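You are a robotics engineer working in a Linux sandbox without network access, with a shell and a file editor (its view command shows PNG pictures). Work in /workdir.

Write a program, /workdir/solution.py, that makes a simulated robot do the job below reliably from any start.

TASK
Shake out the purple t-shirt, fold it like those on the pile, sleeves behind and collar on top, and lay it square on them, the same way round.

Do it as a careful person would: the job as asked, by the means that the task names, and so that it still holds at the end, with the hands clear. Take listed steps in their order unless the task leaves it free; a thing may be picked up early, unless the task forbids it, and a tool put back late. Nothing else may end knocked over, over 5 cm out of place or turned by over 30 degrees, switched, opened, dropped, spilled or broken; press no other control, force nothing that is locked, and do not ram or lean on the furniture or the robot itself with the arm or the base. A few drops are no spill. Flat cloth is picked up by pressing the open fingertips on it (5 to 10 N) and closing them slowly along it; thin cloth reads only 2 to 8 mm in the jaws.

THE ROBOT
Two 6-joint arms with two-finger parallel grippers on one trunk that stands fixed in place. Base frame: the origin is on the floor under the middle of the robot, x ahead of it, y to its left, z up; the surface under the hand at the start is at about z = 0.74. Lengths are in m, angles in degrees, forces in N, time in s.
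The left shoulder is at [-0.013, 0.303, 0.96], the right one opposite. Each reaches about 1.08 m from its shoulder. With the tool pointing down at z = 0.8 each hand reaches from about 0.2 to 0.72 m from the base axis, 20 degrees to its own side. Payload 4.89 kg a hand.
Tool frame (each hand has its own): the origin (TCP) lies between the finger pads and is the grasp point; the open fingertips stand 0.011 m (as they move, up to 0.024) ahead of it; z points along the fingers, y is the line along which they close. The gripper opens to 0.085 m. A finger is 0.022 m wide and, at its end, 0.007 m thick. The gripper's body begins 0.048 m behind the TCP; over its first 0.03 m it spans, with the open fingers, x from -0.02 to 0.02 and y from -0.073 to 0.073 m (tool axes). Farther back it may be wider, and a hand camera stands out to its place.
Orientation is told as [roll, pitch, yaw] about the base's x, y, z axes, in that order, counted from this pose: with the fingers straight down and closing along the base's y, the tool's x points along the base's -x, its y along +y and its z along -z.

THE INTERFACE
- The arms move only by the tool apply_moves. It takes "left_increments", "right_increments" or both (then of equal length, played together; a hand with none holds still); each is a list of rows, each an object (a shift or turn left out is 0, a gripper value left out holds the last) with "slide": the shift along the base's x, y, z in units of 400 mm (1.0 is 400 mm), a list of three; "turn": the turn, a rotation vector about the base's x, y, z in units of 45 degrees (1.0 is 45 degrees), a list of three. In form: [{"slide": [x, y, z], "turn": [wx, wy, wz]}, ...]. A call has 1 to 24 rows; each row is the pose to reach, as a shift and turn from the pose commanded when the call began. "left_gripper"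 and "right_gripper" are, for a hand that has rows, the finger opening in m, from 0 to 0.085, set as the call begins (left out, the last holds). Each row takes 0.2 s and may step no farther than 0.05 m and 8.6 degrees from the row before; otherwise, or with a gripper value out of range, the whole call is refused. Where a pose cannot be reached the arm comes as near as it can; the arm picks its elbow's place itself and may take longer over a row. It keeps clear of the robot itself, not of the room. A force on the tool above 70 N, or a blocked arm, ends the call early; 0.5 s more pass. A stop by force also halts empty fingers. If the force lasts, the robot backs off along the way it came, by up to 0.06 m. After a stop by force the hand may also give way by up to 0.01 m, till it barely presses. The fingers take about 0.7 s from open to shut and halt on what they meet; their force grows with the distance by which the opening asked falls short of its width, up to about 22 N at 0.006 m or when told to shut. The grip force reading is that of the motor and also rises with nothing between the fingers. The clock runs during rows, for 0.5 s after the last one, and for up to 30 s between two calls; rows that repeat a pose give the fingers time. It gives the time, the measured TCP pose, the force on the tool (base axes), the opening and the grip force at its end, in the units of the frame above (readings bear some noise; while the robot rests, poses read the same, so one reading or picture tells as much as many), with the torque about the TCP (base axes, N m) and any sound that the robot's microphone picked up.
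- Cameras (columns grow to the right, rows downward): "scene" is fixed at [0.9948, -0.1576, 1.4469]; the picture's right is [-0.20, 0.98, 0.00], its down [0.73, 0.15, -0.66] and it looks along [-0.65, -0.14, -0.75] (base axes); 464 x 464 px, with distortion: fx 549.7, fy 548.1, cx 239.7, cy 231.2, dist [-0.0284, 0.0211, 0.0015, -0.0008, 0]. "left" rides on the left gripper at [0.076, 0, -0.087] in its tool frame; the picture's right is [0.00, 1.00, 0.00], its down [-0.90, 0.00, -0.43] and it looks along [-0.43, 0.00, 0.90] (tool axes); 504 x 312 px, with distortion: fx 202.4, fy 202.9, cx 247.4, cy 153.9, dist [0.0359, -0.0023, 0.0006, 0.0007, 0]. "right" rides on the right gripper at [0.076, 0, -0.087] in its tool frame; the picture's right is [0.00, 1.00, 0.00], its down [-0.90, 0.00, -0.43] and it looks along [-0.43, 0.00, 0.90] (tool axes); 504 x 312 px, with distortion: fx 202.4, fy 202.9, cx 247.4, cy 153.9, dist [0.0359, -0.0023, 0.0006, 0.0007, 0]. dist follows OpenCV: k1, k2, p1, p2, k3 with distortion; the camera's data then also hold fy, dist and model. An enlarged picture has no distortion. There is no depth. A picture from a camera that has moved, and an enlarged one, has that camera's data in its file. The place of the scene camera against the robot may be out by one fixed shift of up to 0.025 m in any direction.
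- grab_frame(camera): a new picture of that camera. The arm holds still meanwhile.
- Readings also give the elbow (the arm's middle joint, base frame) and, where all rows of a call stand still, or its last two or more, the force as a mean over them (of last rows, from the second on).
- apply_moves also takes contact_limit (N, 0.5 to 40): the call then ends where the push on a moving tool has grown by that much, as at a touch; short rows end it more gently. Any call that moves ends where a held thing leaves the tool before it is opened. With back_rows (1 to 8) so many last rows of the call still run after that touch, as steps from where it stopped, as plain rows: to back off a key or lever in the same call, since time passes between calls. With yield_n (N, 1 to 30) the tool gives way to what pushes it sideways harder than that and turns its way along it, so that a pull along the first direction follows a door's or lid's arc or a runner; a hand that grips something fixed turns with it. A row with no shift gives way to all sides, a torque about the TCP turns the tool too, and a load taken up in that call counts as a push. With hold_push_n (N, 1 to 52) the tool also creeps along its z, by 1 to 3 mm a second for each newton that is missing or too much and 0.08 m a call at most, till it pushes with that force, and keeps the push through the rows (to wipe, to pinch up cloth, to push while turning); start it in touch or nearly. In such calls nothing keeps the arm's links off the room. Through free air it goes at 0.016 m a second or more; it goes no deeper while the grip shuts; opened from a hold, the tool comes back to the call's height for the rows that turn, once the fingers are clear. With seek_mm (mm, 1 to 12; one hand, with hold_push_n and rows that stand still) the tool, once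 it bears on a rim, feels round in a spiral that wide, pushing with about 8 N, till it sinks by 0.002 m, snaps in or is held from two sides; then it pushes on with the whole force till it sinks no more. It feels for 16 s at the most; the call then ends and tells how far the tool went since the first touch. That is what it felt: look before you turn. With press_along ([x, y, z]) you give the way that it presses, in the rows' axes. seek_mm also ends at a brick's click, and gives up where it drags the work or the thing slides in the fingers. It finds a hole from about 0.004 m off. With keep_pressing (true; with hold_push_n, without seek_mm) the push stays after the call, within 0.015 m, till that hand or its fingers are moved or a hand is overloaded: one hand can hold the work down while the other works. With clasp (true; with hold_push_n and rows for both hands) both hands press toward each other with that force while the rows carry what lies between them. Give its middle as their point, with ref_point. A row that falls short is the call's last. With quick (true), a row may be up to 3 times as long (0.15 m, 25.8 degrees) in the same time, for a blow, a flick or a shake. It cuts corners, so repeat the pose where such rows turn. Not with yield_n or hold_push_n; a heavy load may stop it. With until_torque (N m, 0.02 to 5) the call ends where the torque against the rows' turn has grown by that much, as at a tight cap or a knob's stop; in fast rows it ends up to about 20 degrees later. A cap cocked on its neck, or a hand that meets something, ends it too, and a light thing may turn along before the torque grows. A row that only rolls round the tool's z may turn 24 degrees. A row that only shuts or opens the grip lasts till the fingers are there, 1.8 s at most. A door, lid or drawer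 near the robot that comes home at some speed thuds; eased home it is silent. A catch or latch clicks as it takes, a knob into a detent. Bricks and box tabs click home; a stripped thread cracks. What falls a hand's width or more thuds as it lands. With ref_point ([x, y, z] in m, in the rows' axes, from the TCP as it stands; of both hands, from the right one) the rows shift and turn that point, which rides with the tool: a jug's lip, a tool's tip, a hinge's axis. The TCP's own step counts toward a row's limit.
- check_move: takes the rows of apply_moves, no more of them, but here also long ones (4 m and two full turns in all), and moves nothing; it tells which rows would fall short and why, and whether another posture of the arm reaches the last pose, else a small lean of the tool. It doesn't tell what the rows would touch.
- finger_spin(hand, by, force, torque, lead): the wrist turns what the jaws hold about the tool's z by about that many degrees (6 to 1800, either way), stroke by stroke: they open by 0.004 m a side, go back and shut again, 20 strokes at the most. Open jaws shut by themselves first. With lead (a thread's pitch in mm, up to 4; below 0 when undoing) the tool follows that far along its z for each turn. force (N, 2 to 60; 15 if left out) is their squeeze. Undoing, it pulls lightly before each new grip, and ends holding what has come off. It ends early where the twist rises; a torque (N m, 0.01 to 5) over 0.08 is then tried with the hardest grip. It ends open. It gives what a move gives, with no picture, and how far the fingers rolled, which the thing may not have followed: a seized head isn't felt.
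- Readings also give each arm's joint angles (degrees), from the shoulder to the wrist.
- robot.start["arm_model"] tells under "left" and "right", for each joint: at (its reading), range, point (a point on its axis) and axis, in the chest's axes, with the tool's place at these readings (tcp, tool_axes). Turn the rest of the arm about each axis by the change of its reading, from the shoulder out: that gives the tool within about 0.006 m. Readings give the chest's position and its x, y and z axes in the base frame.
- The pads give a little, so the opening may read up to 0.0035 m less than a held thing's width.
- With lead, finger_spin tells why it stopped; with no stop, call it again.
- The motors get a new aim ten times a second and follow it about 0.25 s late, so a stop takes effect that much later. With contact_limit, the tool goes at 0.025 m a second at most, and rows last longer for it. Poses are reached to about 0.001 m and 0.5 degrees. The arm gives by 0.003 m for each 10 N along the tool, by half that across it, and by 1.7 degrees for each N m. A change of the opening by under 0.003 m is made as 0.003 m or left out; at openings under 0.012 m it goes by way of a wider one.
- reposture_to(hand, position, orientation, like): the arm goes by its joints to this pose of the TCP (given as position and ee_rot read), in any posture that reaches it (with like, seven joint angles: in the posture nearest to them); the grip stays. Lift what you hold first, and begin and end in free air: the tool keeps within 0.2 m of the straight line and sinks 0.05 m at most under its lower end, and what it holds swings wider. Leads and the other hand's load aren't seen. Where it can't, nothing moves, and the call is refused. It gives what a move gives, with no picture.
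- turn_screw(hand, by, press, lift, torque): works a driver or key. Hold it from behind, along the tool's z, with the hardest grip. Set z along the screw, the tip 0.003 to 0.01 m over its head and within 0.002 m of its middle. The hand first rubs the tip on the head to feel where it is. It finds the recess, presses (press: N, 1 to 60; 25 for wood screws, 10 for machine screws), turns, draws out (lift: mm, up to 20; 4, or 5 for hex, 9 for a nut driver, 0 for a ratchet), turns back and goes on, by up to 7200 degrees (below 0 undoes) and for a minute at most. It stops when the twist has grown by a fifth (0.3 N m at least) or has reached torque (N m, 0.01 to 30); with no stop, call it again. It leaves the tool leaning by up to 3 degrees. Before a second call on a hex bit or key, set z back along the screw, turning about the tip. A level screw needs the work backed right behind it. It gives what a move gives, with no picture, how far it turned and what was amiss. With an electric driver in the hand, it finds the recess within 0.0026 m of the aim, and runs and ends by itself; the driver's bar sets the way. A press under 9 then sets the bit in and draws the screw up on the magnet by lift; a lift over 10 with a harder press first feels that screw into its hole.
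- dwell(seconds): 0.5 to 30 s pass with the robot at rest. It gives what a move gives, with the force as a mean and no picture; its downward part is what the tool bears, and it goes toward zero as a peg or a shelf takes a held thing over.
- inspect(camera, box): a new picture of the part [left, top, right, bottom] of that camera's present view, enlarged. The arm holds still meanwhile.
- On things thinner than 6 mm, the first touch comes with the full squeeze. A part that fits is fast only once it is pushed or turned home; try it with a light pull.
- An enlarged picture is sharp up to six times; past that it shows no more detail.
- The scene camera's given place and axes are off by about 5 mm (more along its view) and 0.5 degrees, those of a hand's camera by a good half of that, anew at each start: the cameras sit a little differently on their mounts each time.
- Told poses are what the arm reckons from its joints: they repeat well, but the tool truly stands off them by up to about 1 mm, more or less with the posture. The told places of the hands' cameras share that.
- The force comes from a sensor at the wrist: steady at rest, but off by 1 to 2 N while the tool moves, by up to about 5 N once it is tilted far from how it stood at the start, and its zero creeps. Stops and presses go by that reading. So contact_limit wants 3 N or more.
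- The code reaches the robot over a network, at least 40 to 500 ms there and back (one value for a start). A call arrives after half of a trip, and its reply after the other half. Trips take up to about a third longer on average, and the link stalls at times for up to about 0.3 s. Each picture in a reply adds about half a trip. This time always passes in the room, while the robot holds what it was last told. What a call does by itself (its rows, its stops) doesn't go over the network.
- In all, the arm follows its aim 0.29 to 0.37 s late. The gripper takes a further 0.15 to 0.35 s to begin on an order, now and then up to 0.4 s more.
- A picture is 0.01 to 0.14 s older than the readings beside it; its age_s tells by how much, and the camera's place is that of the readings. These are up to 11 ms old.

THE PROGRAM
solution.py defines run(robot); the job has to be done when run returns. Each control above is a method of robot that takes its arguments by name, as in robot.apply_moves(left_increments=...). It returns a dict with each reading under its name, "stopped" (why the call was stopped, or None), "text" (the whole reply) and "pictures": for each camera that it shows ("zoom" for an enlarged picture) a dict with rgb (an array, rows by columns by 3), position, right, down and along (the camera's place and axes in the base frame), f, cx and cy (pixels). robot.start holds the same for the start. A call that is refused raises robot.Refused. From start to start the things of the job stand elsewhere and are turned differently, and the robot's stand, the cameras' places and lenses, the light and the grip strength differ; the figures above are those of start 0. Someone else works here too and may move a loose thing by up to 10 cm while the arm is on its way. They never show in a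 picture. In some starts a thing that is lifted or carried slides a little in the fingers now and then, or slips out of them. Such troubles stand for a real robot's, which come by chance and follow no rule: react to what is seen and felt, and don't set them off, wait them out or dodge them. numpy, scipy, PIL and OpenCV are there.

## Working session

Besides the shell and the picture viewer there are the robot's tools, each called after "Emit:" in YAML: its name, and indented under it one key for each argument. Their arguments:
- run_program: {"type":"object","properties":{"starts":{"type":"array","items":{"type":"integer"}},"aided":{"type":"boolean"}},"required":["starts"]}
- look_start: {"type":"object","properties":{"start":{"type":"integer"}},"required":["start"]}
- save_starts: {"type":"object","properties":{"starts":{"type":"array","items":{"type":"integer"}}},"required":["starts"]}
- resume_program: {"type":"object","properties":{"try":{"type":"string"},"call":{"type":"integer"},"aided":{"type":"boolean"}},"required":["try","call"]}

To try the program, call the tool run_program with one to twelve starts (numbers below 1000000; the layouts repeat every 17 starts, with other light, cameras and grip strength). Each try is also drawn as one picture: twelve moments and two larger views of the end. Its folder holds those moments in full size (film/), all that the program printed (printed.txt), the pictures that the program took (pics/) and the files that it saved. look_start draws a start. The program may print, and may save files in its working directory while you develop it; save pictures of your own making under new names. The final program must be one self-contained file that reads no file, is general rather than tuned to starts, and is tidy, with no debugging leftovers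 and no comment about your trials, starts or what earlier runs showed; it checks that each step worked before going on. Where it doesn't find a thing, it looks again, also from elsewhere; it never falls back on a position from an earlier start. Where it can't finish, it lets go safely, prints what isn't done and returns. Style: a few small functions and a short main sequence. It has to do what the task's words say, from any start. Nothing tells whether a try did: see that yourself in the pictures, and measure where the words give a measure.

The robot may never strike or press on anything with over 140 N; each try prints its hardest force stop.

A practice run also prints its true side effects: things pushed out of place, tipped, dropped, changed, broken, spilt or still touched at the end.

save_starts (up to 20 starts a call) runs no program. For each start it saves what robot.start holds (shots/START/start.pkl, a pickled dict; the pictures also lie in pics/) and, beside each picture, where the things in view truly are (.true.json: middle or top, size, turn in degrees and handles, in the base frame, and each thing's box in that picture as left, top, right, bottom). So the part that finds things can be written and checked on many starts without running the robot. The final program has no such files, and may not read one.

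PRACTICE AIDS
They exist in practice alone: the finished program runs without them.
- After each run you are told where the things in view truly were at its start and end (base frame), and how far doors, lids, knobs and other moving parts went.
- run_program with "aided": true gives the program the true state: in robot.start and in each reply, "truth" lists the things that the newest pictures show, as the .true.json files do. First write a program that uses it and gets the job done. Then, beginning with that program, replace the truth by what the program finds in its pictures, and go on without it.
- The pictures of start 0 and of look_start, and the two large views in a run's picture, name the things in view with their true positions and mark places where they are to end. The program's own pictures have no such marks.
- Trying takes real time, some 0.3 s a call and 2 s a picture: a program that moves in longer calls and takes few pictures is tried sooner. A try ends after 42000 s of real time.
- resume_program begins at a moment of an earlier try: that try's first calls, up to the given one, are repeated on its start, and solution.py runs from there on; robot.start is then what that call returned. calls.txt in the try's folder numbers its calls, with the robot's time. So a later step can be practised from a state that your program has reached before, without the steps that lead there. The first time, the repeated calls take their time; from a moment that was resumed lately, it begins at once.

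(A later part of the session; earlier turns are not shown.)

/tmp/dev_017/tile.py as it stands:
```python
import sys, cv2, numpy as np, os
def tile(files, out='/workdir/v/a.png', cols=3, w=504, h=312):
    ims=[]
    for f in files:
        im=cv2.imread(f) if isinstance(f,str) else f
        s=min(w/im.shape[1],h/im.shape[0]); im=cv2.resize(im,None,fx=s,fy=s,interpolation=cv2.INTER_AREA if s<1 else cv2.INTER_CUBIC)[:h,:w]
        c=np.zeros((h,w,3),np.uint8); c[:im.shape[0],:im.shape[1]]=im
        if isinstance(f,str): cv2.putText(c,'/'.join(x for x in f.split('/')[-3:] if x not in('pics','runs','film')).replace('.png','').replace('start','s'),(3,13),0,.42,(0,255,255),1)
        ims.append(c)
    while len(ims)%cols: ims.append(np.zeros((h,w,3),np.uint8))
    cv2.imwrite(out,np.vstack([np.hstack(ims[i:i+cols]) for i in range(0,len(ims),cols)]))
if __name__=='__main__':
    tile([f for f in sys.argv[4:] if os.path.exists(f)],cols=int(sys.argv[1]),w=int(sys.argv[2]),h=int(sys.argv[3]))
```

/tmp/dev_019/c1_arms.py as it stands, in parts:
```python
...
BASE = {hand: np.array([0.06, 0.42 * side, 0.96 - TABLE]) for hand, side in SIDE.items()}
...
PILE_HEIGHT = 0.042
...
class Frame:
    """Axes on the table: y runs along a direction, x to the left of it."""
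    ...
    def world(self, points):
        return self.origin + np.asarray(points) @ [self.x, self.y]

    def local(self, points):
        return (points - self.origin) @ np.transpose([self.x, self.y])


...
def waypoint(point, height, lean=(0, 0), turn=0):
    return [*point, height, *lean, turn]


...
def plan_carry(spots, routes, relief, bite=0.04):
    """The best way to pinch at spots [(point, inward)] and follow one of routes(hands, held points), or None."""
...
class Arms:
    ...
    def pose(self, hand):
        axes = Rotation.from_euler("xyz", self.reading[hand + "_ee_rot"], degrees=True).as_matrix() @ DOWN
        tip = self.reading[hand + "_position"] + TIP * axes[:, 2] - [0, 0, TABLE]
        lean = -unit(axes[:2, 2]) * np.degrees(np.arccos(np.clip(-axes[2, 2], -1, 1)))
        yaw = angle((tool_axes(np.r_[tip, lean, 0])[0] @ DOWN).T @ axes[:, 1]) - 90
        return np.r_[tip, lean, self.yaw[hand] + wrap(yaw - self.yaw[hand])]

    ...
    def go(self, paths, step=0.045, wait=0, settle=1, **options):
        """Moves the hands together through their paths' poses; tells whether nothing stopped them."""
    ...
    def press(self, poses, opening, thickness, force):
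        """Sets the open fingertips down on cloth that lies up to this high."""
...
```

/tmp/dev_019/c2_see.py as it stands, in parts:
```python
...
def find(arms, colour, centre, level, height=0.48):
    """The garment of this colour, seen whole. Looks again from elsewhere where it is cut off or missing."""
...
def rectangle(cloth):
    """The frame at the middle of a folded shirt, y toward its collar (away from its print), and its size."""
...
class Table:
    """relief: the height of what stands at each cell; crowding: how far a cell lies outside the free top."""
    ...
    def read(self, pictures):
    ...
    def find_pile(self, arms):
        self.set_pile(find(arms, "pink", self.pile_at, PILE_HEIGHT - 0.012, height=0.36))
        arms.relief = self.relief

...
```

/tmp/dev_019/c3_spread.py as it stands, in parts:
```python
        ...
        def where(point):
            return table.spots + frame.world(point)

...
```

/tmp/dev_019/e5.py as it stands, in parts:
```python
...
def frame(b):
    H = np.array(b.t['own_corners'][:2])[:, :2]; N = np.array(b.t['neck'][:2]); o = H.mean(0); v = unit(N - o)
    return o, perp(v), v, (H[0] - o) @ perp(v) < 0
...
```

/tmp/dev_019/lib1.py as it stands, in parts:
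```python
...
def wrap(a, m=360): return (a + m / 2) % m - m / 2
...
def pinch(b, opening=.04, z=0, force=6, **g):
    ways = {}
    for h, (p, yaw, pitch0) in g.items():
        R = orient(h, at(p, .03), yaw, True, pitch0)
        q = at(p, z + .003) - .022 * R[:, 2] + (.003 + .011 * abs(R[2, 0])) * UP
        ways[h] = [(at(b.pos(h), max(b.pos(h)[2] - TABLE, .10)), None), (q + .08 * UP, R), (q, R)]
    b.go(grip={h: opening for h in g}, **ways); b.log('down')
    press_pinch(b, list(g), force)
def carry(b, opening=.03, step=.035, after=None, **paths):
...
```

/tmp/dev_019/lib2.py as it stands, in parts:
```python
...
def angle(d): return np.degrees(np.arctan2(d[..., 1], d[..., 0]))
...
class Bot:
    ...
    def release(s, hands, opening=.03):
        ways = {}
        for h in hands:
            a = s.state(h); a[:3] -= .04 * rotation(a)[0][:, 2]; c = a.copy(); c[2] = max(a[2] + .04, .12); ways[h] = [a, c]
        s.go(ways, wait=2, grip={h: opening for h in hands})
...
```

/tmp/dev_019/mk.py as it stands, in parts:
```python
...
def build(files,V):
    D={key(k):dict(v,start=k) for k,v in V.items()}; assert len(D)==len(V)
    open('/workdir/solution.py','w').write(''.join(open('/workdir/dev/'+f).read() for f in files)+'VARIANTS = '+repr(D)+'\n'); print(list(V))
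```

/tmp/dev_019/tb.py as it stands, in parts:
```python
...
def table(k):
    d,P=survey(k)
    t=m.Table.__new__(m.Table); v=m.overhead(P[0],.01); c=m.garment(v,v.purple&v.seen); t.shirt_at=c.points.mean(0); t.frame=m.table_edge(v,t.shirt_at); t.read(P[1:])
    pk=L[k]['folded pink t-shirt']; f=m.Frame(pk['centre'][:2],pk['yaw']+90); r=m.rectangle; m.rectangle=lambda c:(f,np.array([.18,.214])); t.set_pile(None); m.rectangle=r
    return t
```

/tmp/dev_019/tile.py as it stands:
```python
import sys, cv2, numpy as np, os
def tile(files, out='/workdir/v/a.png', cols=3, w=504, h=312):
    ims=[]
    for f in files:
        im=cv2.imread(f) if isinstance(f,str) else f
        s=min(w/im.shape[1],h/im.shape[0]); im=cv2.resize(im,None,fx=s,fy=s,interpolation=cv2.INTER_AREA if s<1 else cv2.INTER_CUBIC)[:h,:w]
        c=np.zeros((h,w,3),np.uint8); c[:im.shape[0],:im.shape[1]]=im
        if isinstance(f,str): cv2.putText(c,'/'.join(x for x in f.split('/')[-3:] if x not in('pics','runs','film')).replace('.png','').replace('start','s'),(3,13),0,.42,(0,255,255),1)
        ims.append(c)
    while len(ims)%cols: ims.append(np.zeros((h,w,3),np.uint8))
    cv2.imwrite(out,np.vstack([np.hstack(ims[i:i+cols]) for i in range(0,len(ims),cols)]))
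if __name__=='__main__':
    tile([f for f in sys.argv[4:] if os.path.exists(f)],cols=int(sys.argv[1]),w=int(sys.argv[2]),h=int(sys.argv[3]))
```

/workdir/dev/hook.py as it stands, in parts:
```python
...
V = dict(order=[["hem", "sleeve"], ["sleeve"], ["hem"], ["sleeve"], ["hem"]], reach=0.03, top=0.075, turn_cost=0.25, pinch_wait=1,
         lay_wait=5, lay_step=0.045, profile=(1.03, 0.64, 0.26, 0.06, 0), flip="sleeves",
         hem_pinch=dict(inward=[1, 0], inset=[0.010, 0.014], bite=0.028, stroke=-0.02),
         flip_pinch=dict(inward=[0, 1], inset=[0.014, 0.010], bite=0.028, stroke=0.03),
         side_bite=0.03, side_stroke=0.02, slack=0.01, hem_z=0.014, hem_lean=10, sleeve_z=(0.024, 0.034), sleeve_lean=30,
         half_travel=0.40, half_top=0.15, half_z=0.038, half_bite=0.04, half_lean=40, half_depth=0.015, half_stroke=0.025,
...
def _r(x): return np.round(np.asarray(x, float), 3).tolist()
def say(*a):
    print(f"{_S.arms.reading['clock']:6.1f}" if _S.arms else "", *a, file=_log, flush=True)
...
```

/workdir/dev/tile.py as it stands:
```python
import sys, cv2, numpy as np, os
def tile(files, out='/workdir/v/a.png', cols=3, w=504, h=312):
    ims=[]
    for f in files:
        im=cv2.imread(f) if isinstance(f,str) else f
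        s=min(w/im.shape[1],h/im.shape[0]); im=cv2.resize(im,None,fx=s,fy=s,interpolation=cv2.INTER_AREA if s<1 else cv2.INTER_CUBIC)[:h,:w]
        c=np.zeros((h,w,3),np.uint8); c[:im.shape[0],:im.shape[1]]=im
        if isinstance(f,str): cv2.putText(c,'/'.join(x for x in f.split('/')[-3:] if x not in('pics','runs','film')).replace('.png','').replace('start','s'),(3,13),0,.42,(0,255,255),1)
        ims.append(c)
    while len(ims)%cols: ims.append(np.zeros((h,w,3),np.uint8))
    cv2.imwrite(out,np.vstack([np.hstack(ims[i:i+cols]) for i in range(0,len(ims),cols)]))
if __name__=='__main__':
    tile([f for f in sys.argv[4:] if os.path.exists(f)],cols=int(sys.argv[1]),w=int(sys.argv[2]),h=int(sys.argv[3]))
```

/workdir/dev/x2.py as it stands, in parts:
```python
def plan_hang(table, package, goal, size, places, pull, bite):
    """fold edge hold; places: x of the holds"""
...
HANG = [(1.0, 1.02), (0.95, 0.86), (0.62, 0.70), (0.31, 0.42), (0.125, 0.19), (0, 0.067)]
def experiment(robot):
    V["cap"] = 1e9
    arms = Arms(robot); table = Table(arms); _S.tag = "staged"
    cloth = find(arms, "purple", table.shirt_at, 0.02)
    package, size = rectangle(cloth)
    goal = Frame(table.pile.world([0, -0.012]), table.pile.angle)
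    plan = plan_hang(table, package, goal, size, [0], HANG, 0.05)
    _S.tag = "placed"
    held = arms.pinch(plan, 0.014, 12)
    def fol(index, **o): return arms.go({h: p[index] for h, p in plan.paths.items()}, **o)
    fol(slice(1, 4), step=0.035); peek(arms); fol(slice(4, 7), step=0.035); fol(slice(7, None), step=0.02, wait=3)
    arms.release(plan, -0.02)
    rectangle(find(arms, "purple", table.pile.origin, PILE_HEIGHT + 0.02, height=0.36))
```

View /workdir/v/a.png

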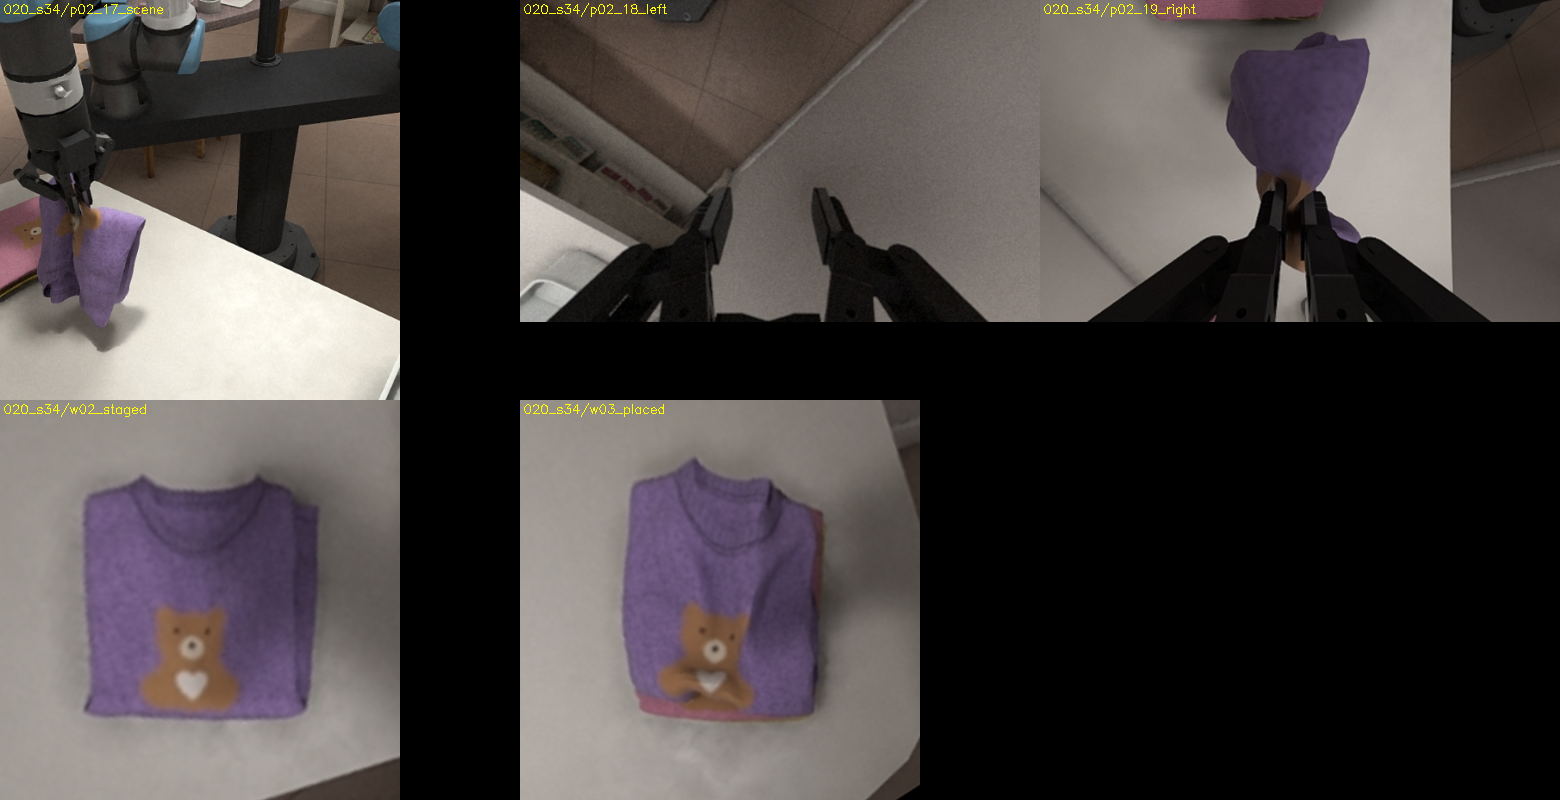

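```bash
cd /workdir; grep "see purple" runs/020_start34/log.txt | tail -1 | cut -c1-900; python3 - <<'E'
s=open('/workdir/dev/x2.py').read()
s=s[:s.index('def experiment')]+'''
def touch(arms, frame, point, closing, start, end, force, level):
    hand = "right"; yaw = frame.angle + closing - 90; spot = frame.world(point)
    swing = angle(spot - BASE[hand][:2]); yaw = swing + wrap(yaw - swing, 180)
    arms.press({hand: np.array(waypoint(spot, 0, turn=yaw))}, start, level, force)
    say("  touch", _r(arms.pose(hand)), _r(arms.reading[hand + "_ft_force"]))
    if end != start:
        arms.go({hand: [arms.pose(hand)]}, settle=2, opening=end, hold_push_n=force, press_along=[0, 0, -1])
    say("  touch", _r(arms.pose(hand)), _r(arms.reading[hand + "_ft_force"]))
    arms.go({hand: [arms.pose(hand) + [0, 0, 0.07, 0, 0, 0]]}, step=0.03, settle=0)
def experiment(robot):
    V["cap"] = 1e9
    arms = Arms(robot); table = Table(arms); _S.tag = "staged"
    cloth = find(arms, "purple", table.shirt_at, 0.02)
    package, size = rectangle(cloth)
    goal = Frame(table.pile.world([0, -0.014]), table.pile.angle)
    plan = plan_hang(table, package, goal, size, [0.006], HANG, 0.036)
    _S.tag = "placed"
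    held = arms.pinch(plan, 0.014, 12)
    def fol(index, **o): return arms.go({h: p[index] for h, p in plan.paths.items()}, **o)
    fol(slice(1, 7), step=0.035); fol(slice(7, None), step=0.02, wait=2)
    arms.release(plan, -0.03)
    def look(): return rectangle(find(arms, "purple", table.pile.origin, PILE_HEIGHT + 0.02, height=0.36))[0]
    f = look()
    touch(arms, f, [0, 0.0], 90, 0.055, 0.085, 3, 0.062)
    look()
    touch(arms, f, [0, 0.045], 90, 0.085, 0.085, 10, 0.062)
    look()
'''
open('/workdir/dev/x2.py','w').write(s)
E
python3 -c "
import sys; sys.path.insert(0,'/workdir/dev'); import b; b.build({},['x2.py'])"
```

```text
 354.6   see purple 3 call 26 [0.453, -0.658] area 0.0342 emblem 35 whole True {'centre': [0.45, -0.647, 0.802], 'corners': [[0.568, -0.702, 0.801], [0.478, -0.543, 0.783], [0.332, -0.601, 0.786], [0.421, -0.763, 0.791]], 'top_z': 0.835, 'own_corners': [[0.519, -0.729, 0.811], [0.472, -0.741, 0.794], [0.407, -0.649, 0.791], [0.506, -0.622, 0.793]], 'lies_open': 0.23, 'neck': [0.473, -0.749, 0.82]}
[]
```

Emit:
resume_program:
  try: "019_start34"
  call: 124
  aided: true

```text
start 34: the program ran to its end; ended at 372 s after 35 calls; force stops 0; side effects: none; picture: runs/021_start34/film.png
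truly, at the start (base frame, m): purple t-shirt middle [0.731, -0.352, 0.775], its own corners (two of the hem, then the upper outer ends) [[0.767, -0.326, 0.741], [0.746, -0.375, 0.742], [0.656, -0.44, 0.741], [0.718, -0.283, 0.741]], the middle of its top edge [0.71, -0.372, 0.796], 18% lying open; folded pink t-shirt middle [0.453, -0.656, 0.771], turned -153.0 degrees; folded yellow t-shirt middle [0.45, -0.659, 0.75], turned -154.0 degrees
truly, at the end (base frame, m): purple t-shirt middle [0.466, -0.658, 0.796], its own corners (two of the hem, then the upper outer ends) [[0.504, -0.633, 0.783], [0.522, -0.681, 0.783], [0.456, -0.71, 0.783], [0.542, -0.63, 0.761]], the middle of its top edge [0.475, -0.752, 0.798], 27% lying open; folded pink t-shirt middle [0.453, -0.656, 0.771], turned -153.0 degrees; folded yellow t-shirt middle [0.45, -0.659, 0.75], turned -154.0 degrees
```

```bash
cd /workdir; d=$(ls -d runs/* | tail -1); cut -c1-420 $d/log.txt | tail -18; python3 dev/tile.py 4 450 450 $d/w*.png
```

```text
 322.8   rect [0.451, -0.653] -64.0 [0.18, 0.214] extent [[-0.092, -0.109], [0.094, 0.114]]
 325.3   see purple 2 call 12 [0.648, -0.396] area 0.0407 emblem 36 whole True {'centre': [0.648, -0.383, 0.754], 'corners': [[0.779, -0.429, 0.762], [0.693, -0.259, 0.764], [0.521, -0.352, 0.757], [0.596, -0.52, 0.742]], 'top_z': 0.777, 'own_corners': [[0.748, -0.434, 0.753], [0.629, -0.506, 0.754], [0.586, -0.386, 0.75], [0.707, -0.339, 0.749]], 'lies_open': 0.29, 'neck': [0.698, -0.482, 0.743]}
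 325.3   rect [0.647, -0.395] -63.0 [0.203, 0.203] extent [[-0.104, -0.104], [0.104, 0.109]]
 325.3   plan [[0.612, -0.312]] (6, []) cpu 5.2
 325.3       right closing -63 from [0.612, -0.312, 0.0, 0.0, 0.0, 27.0] to [0.419, -0.574, 0.067, -17.025, 33.413, 26.0] leans [0, 0, 0, 0, 0, 0, 7, 15, 22, 30, 38, 38]
 335.1   pinch True ('right', 0.0053, [0.009, -0.015, 0.005], [-1.0, 2.5, 13.0])
 345.2   release ('right', 0.0043, [-0.0, -0.0, 0.0])
 351.3   see purple 3 call 22 [0.463, -0.669] area 0.0352 emblem 32 whole True {'centre': [0.467, -0.657, 0.799], 'corners': [[0.527, -0.748, 0.818], [0.585, -0.619, 0.75], [0.392, -0.571, 0.808], [0.368, -0.764, 0.779]], 'top_z': 0.831, 'own_corners': [[0.504, -0.633, 0.783], [0.522, -0.681, 0.783], [0.456, -0.71, 0.783], [0.542, -0.63, 0.761]], 'lies_open': 0.27, 'neck': [0.477, -0.75, 0.802]}
 351.3   rect [0.465, -0.663] -84.0 [0.203, 0.191] extent [[-0.108, -0.104], [0.106, 0.103]]
 357.4   touch [0.465, -0.663, 0.066, -0.309, 0.068, -84.0] [0.3, -0.8, 1.2]
 359.3   touch [0.465, -0.663, 0.063, -0.309, 0.068, -84.0] [0.5, -0.4, 0.7]
 362.9   see purple 4 call 29 [0.462, -0.668] area 0.036 emblem 33 whole True {'centre': [0.466, -0.658, 0.797], 'corners': [[0.527, -0.748, 0.817], [0.585, -0.618, 0.748], [0.391, -0.571, 0.807], [0.368, -0.766, 0.778]], 'top_z': 0.824, 'own_corners': [[0.504, -0.633, 0.783], [0.522, -0.681, 0.783], [0.456, -0.71, 0.783], [0.542, -0.63, 0.761]], 'lies_open': 0.27, 'neck': [0.476, -0.751, 0.803]}
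 362.9   rect [0.464, -0.663] -85.0 [0.204, 0.193] extent [[-0.108, -0.106], [0.107, 0.104]]
 368.3   touch [0.469, -0.708, 0.051, -0.298, -0.031, -84.0] [0.7, -1.0, 1.6]
 368.3   touch [0.469, -0.708, 0.051, -0.298, -0.031, -84.0] [0.7, -1.0, 1.6]
 371.6   see purple 5 call 35 [0.462, -0.668] area 0.0353 emblem 33 whole True {'centre': [0.466, -0.658, 0.796], 'corners': [[0.527, -0.749, 0.81], [0.584, -0.618, 0.747], [0.39, -0.572, 0.807], [0.367, -0.767, 0.776]], 'top_z': 0.823, 'own_corners': [[0.504, -0.633, 0.783], [0.522, -0.681, 0.783], [0.456, -0.71, 0.783], [0.542, -0.63, 0.761]], 'lies_open': 0.27, 'neck': [0.475, -0.752, 0.798]}
 371.6   rect [0.464, -0.663] -84.0 [0.205, 0.191] extent [[-0.109, -0.104], [0.109, 0.105]]
 371.6 end
```

View /workdir/v/a.png

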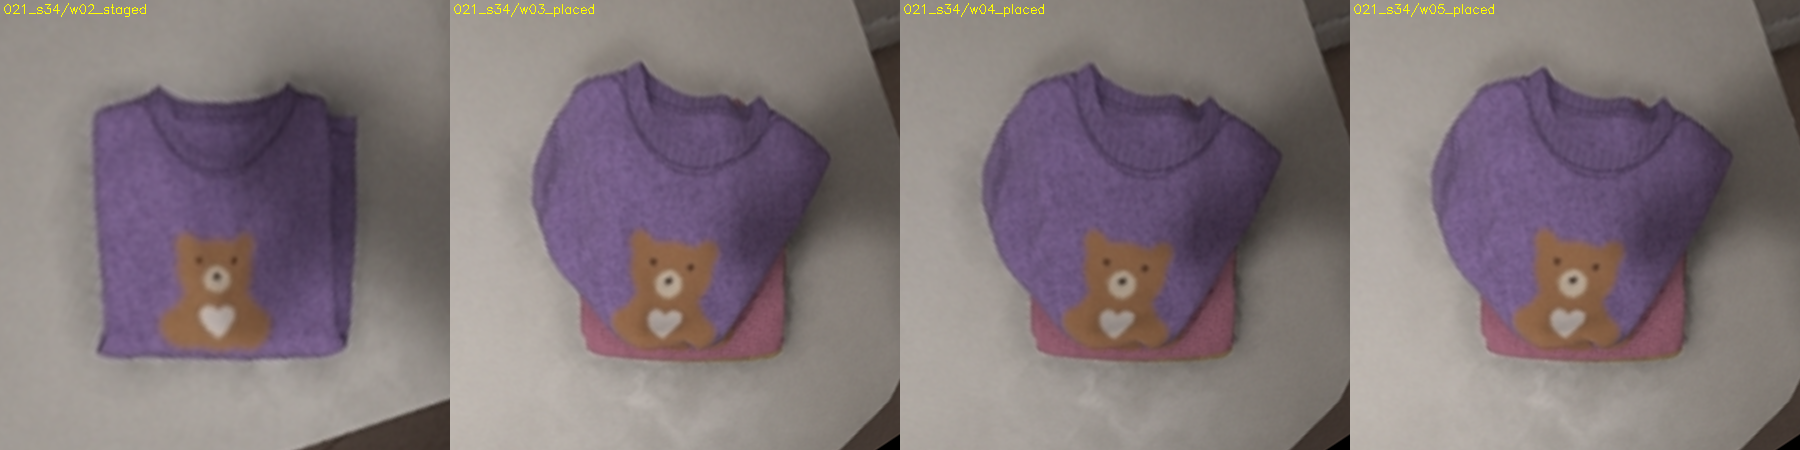

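```bash
cd /workdir; python3 - <<'E'
s=open('/workdir/dev/x2.py').read()
s=s[:s.index('def experiment')]+'''
def experiment(robot):
    V["cap"] = 1e9
    arms = Arms(robot); table = Table(arms); _S.tag = "staged"
    cloth = find(arms, "purple", table.shirt_at, 0.02)
    package, size = rectangle(cloth)
    goal = Frame(table.pile.world([0, 0.0]), table.pile.angle)
    plan = plan_hang(table, package, goal, size, [0.0], HANG, 0.066)
    _S.tag = "placed"
    held = arms.pinch(plan, 0.014, 12)
    def fol(index, **o): return arms.go({h: p[index] for h, p in plan.paths.items()}, **o)
    fol(slice(1, 7), step=0.035); fol(slice(7, None), step=0.02, wait=2)
    arms.release(plan, -0.03)
    def look(): return rectangle(find(arms, "purple", table.pile.origin, PILE_HEIGHT + 0.02, height=0.36))
    f, size = look()
    bite = 0.04
    spots = [(f.world([x, -(size[1] / 2 - bite / 2 + 0.006)]), f.y) for x in (size[0] / 2 - 0.02, 0.02 - size[0] / 2)]
    def routes(hands, held):
        ways = []
        for (x, y), side in zip(f.local(held), (1, -1)):
            end = np.array([x + 0.006 * side, -0.114 + (y + size[1] / 2) - 0.008])
            mid = (table.pile.local(f.world([x, y])) + end) / 2
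            ways.append([waypoint(f.world([x, y]), 0.085), waypoint(table.pile.world(mid), 0.085, -20 * f.y), waypoint(table.pile.world(end), 0.064, -35 * f.y)])
        yield 0, ways
    relief = table.relief.copy(); table.relief = np.where(relief == PILE_HEIGHT, 0, relief)
    plan = plan_carry(spots, routes, table.relief, bite)
    if plan:
        arms.carry(plan, thickness=0.058, force=9, stroke=-0.02)
        look()
    table.find_pile(arms) if False else None
'''
open('/workdir/dev/x2.py','w').write(s)
E
python3 -c "
import sys; sys.path.insert(0,'/workdir/dev'); import b; b.build({},['x2.py'])"
```

```text
[]
```

Emit:
resume_program:
  try: "019_start34"
  call: 124
  aided: true

```text
start 34: the program ran to its end; ended at 375 s after 32 calls; force stops 0; side effects: none; picture: runs/022_start34/film.png
truly, at the start (base frame, m): purple t-shirt middle [0.731, -0.352, 0.775], its own corners (two of the hem, then the upper outer ends) [[0.767, -0.326, 0.741], [0.746, -0.375, 0.742], [0.656, -0.44, 0.741], [0.718, -0.283, 0.741]], the middle of its top edge [0.71, -0.372, 0.796], 18% lying open; folded pink t-shirt middle [0.453, -0.656, 0.771], turned -153.0 degrees; folded yellow t-shirt middle [0.45, -0.659, 0.75], turned -154.0 degrees
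truly, at the end (base frame, m): purple t-shirt middle [0.452, -0.637, 0.799], its own corners (two of the hem, then the upper outer ends) [[0.535, -0.718, 0.799], [0.477, -0.748, 0.797], [0.399, -0.647, 0.79], [0.502, -0.608, 0.79]], the middle of its top edge [0.499, -0.725, 0.817], 25% lying open; folded pink t-shirt middle [0.464, -0.659, 0.771], turned -150.0 degrees; folded yellow t-shirt middle [0.458, -0.664, 0.75], turned -151.0 degrees
```

```bash
cd /workdir; d=$(ls -d runs/* | tail -1); cut -c1-420 $d/log.txt | tail -18; python3 dev/tile.py 4 450 450 $d/w*.png
```

```text
 323.0   rect [0.451, -0.654] -62.0 [0.181, 0.214] extent [[-0.095, -0.11], [0.092, 0.115]]
 325.5   see purple 2 call 12 [0.648, -0.395] area 0.0408 emblem 36 whole True {'centre': [0.648, -0.383, 0.754], 'corners': [[0.779, -0.429, 0.762], [0.693, -0.259, 0.764], [0.521, -0.352, 0.757], [0.596, -0.52, 0.742]], 'top_z': 0.777, 'own_corners': [[0.748, -0.434, 0.753], [0.629, -0.506, 0.754], [0.586, -0.386, 0.75], [0.707, -0.339, 0.749]], 'lies_open': 0.29, 'neck': [0.698, -0.482, 0.743]}
 325.5   rect [0.647, -0.395] -63.0 [0.203, 0.203] extent [[-0.104, -0.105], [0.104, 0.109]]
 325.5   plan [[0.613, -0.328]] (6, []) cpu 3.5
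 325.5       right closing -63 from [0.613, -0.328, 0.0, 0.0, 0.0, 27.0] to [0.431, -0.617, 0.067, -17.025, 33.413, 28.0] leans [0, 0, 0, 0, 0, 0, 7, 15, 22, 30, 38, 38]
 335.7   pinch True ('right', 0.0079, [0.015, -0.028, 0.006], [-1.3, 2.5, 11.7])
 344.5   release ('right', 0.0076, [-0.0, -0.0, 0.0])
 350.9   see purple 3 call 22 [0.455, -0.677] area 0.0319 emblem 31 whole True {'centre': [0.453, -0.662, 0.803], 'corners': [[0.574, -0.706, 0.79], [0.466, -0.56, 0.784], [0.344, -0.628, 0.784], [0.429, -0.783, 0.817]], 'top_z': 0.835, 'own_corners': [[0.526, -0.738, 0.794], [0.471, -0.759, 0.79], [0.398, -0.664, 0.792], [0.498, -0.633, 0.79]], 'lies_open': 0.22, 'neck': [0.499, -0.758, 0.815]}
 350.9   rect [0.455, -0.672] -60.0 [0.169, 0.201] extent [[-0.087, -0.105], [0.086, 0.108]]
 350.9   plan [[0.467, -0.565], [0.356, -0.629]] (159, []) cpu 0.4
 350.9       left closing 5 from [0.467, -0.565, 0.0, -4.576, 52.3, 95.0] to [0.47, -0.525, 0.064, -10.74, 36.704, 95.0] leans [52, 46, 38, 38]
 350.9       right closing -60 from [0.356, -0.629, 0.0, 0.0, 0.0, 30.0] to [0.347, -0.609, 0.064, -7.5, 12.99, 30.0] leans [0, 7, 15, 15]
 362.3   pinch True ('left', 0.0026, [0.007, -0.0, 0.046], [-5.2, 2.8, 8.6]) ('right', 0.005, [0.01, -0.016, 0.05], [-1.1, 3.1, 8.0])
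 364.3   release ('left', 0.0026, [0.001, 0.001, -0.005]) ('right', 0.005, [0.001, -0.001, -0.002])
 367.7    route 4 tight 0.047 cost 67
 374.9   see purple 4 call 32 [0.456, -0.65] area 0.0359 emblem 34 whole True {'centre': [0.452, -0.637, 0.799], 'corners': [[0.582, -0.66, 0.79], [0.476, -0.522, 0.79], [0.332, -0.608, 0.791], [0.449, -0.772, 0.787]], 'top_z': 0.827, 'own_corners': [[0.535, -0.718, 0.799], [0.477, -0.748, 0.797], [0.399, -0.647, 0.79], [0.502, -0.608, 0.79]], 'lies_open': 0.25, 'neck': [0.499, -0.725, 0.817]}
 374.9   rect [0.456, -0.648] -61.0 [0.185, 0.199] extent [[-0.097, -0.104], [0.098, 0.104]]
 374.9 end
```

View /workdir/v/a.png

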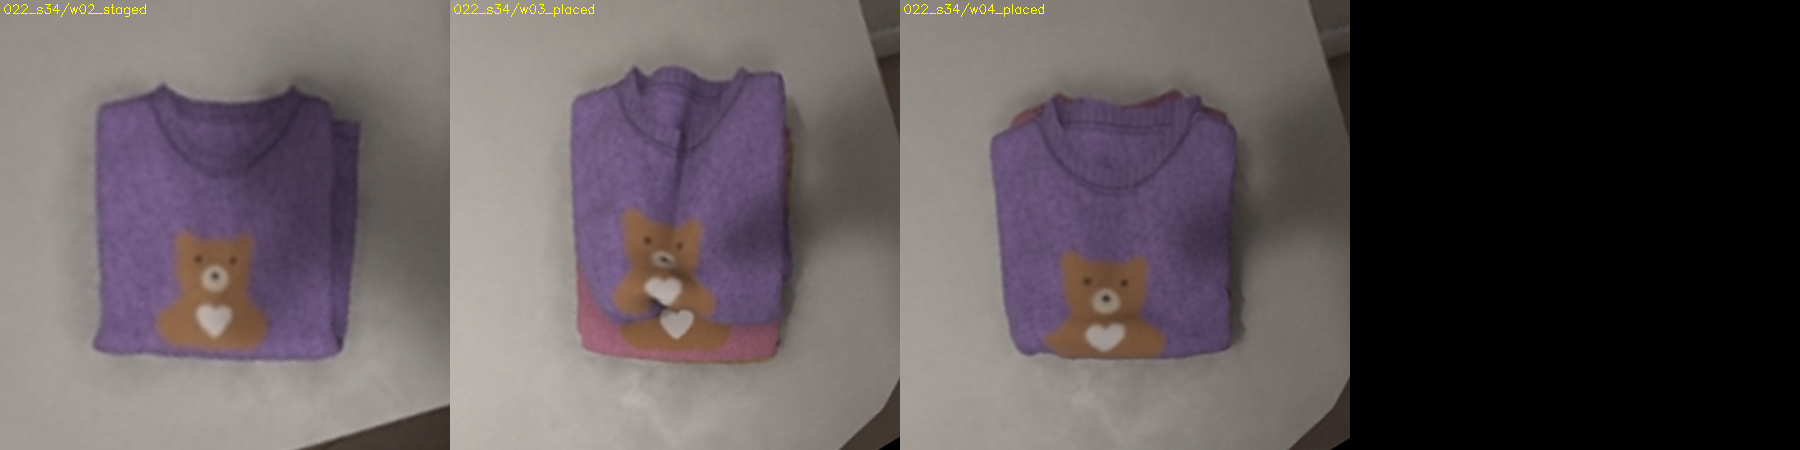

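```bash
cd /workdir; python3 - <<'E'
import sys,glob; sys.path.insert(0,'dev')
from tile import *
ims=[]
for s,ks in ((41,(3,4,5,6,9,13)),(44,(3,4,5,6,7,8)),(74,(5,7,8,9,10,13))):
    for k in ks:
        f=glob.glob(f'runs/019_start{s}/v{k:02d}_*')[0]; im=cv2.imread(f)[30:410,30:410]
        g=im.astype(np.float32); g=np.clip((g/np.percentile(g,90))**.8*250,0,255); g=np.clip(g+1.2*(g-cv2.GaussianBlur(g,(0,0),4)),0,255).astype(np.uint8)
        cv2.putText(g,f'{s} {k}',(3,18),0,.65,(0,0,255),2); ims.append(g)
tile(ims,cols=6,w=330,h=330)
E
```

```text
(no output)
```

View /workdir/v/a.png

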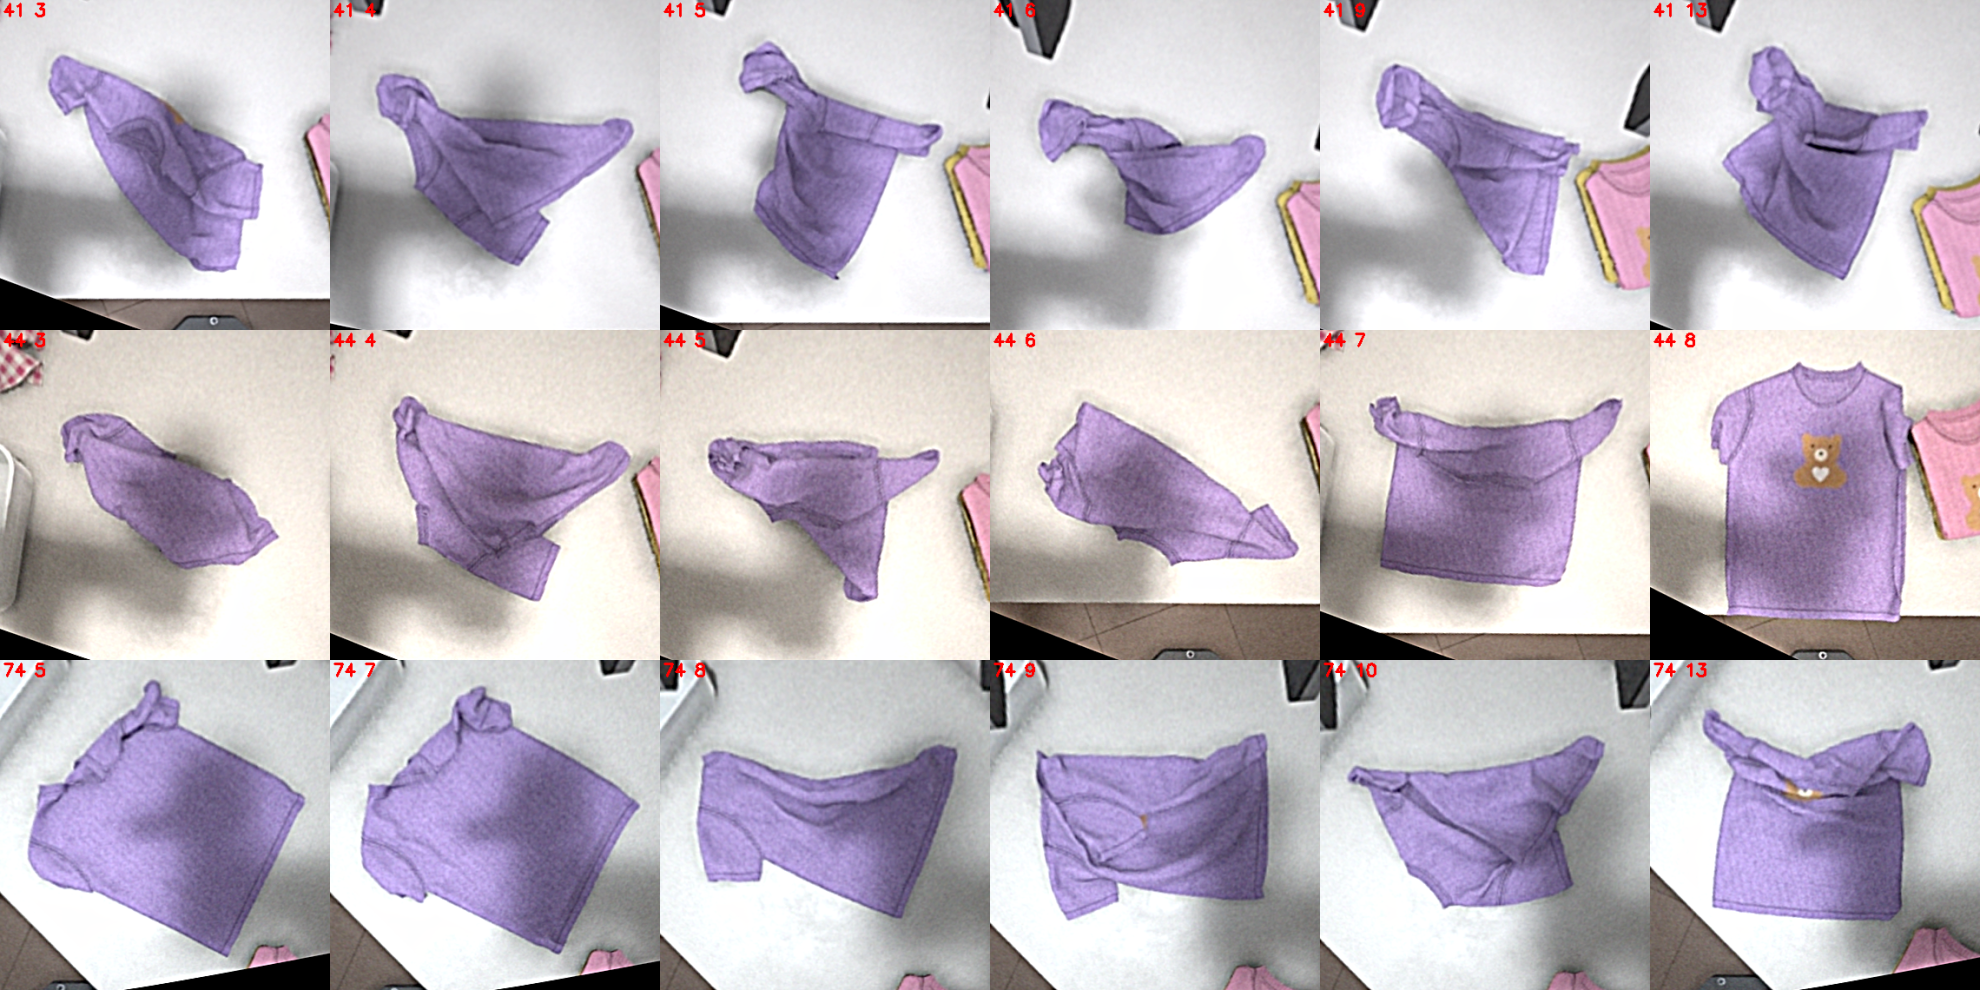

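```bash
cd /workdir; cat dev/t_flat.py; python3 dev/t_flat.py 019; for s in 34 46 205 44 32 33 38 42 37 30 74; do echo $s $(grep -oE "draw_out|lay_by_tips|lay_by_hem|emblem [3-9][0-9] whole|flat None|flat \(|pinch False|\] None" runs/019_start$s/log.txt | head -22 | tr '\n' ',' | sed 's/lay_by_//g;s/ whole//g'); done
```

```text
"""misfits of the flat check on the pictures of a run: t_flat.py RUN"""
import sys,glob,re; sys.path.insert(0,'/workdir/dev')
V={}
exec(''.join(open('/workdir/dev/'+f).read() for f in ('c1_arms.py','c2_see.py','c3_spread.py')))
import geo; from tile import tile
ims=[]
for d in sorted(glob.glob(f'/workdir/runs/{sys.argv[1]}_start*')):
    log=open(d+'/log.txt').read().split('\n')
    frames=[k+1 for k,l in enumerate(open(d+'/calls.txt')) if 'grab_frame' in l]; fs=sorted(f for f in glob.glob(d+'/pics/*.png') if '000_' not in f)
    for l in log:
        m=re.search(r'see purple (\d+) call (\d+)',l)
        if not m or not glob.glob(f'{d}/v{int(m[1]):02d}_hem.png'): continue
        p=geo.load(fs[frames.index(int(m[2]))]); v=overhead(p,.006); c=garment(v,v.purple&v.seen)
        hem,mf=find_hem(c)
        if hem is None: continue
        x,y=hem.local(c.outline).T; short=LENGTH-y[abs(x)<.08].max(); body=np.vstack([mirrored(FLANK[:-3]),HEM,SHOULDERS-[0,short]]); f=fit(c,hem,body); ms=abs(gaps(c,f,body))
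        g=np.stack(np.meshgrid(np.arange(.26,-.26,-.0015),np.arange(.49,-.05,-.0015)),-1); uv=np.nan_to_num(geo.project(p,np.dstack([f.world(g),np.full(g.shape[:2],.746)]))).astype(np.float32)
        im=cv2.remap(p['rgb'],uv[...,0],uv[...,1],cv2.INTER_CUBIC)[...,::-1].copy(); im=np.clip(im*(225/max(60,np.percentile(im,90))),0,255).astype(np.uint8)
        for q in body: cv2.circle(im,(int((.26-q[0])/.0015),int((.49-q[1])/.0015)),1,(0,255,0) if flat_frame(c,hem) else (0,0,255),-1)
        cv2.putText(im,f"{d.split('start')[1]}/{m[1]} h{mf*1e3:.1f} b{ms.mean()*1e3:.1f}/{np.percentile(ms,95)*1e3:.0f} s{short*1e3:.0f}",(2,18),0,.6,(0,0,200),2); ims.append(im)
tile(ims,cols=7,w=280,h=290)
34 emblem 55,draw_out,tips,hem,emblem 34,tips,hem,flat (,] None,emblem 35,emblem 55,] None,] None,emblem 36,emblem 55,emblem 39,
46 emblem 53,draw_out,tips,hem,emblem 36,hem,flat None,hem,flat None,hem,flat (,] None,emblem 52,] None,] None,] None,emblem 30,emblem 53,emblem 34,
205 emblem 52,draw_out,tips,tips,hem,emblem 36,hem,flat None,hem,flat (,pinch False,pinch False,emblem 30,emblem 52,emblem 39,
44 emblem 51,draw_out,tips,tips,draw_out,tips,hem,emblem 38,tips,] None,emblem 37,tips,] None,emblem 37,hem,flat None,hem,flat (,] None,emblem 30,emblem 51,emblem 38,
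32 emblem 54,draw_out,tips,tips,draw_out,tips,tips,hem,flat None,hem,flat (,emblem 37,emblem 54,emblem 34,emblem 54,emblem 42,
33 emblem 53,draw_out,tips,hem,flat None,hem,flat (,] None,emblem 36,emblem 53,emblem 32,
38 emblem 53,draw_out,tips,hem,emblem 33,tips,hem,flat (,] None,pinch False,emblem 31,emblem 52,] None,] None,emblem 33,emblem 52,emblem 36,
42 emblem 51,draw_out,emblem 36,tips,emblem 30,hem,flat None,hem,flat (,] None,pinch False,emblem 30,emblem 51,] None,] None,emblem 33,emblem 51,emblem 33,
37 emblem 50,draw_out,tips,tips,hem,flat (,emblem 33,emblem 51,
30 emblem 52,draw_out,tips,tips,hem,emblem 37,tips,hem,pinch False,flat None,draw_out,tips,emblem 31,tips,] None,emblem 32,draw_out,tips,tips,hem,flat (,] None,
74 emblem 53,draw_out,emblem 36,tips,hem,flat None,hem,flat None,hem,flat None,tips,tips,tips,draw_out,tips,tips,hem,Traceback (most recent call last):
  File "/workdir/dev/t_flat.py", line 19, in <module>
    for q in body: cv2.circle(im,(int((.26-q[0])/.0015),int((.49-q[1])/.0015)),1,(0,255,0) if flat_frame(c,hem) else (0,0,255),-1)
                                                                                              ~~~~~~~~~~^^^^^^^
TypeError: flat_frame() missing 1 required positional argument: 'slack'
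```

View /workdir/v/a.png

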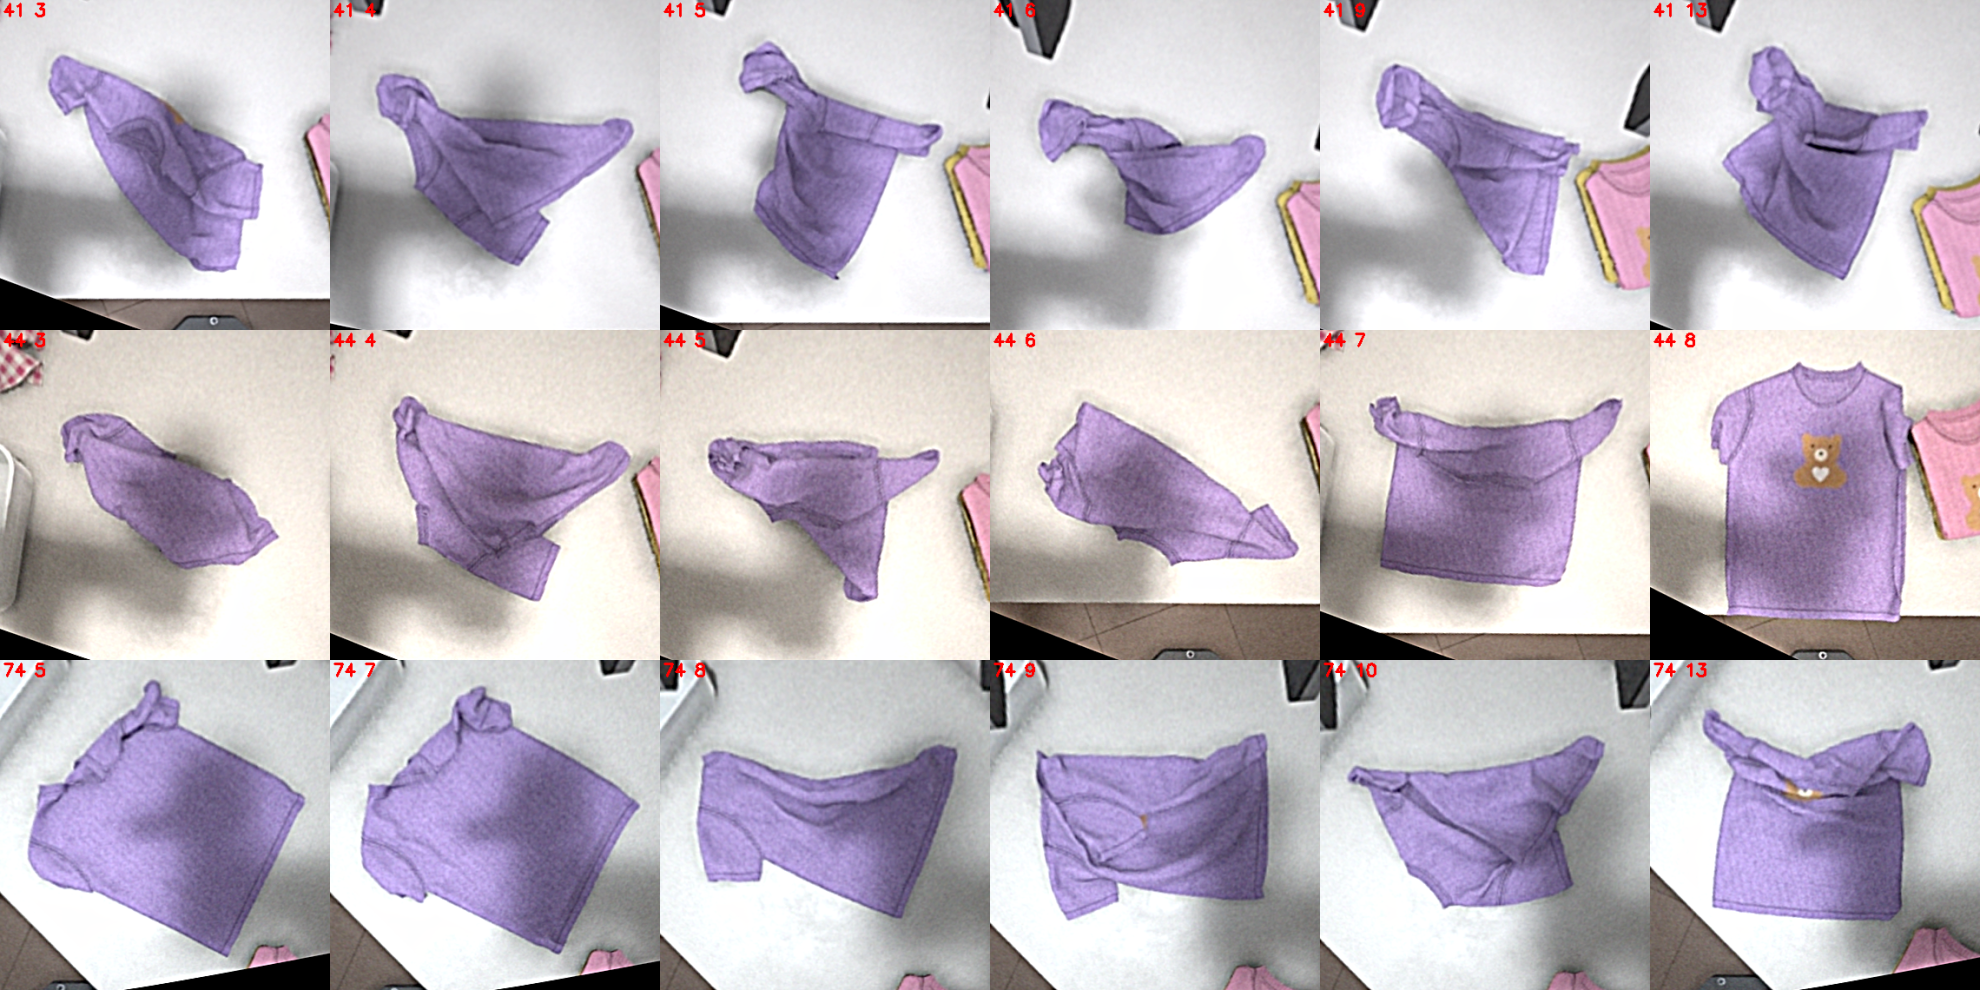

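```bash
cd /workdir; sed -i 's/for q in body: cv2.circle/ok=flat_frame(c,hem,1)\n        for q in body: cv2.circle/; s/if flat_frame(c,hem) else/if ok else/' dev/t_flat.py; python3 dev/t_flat.py 019
```

```text
(no output)
```

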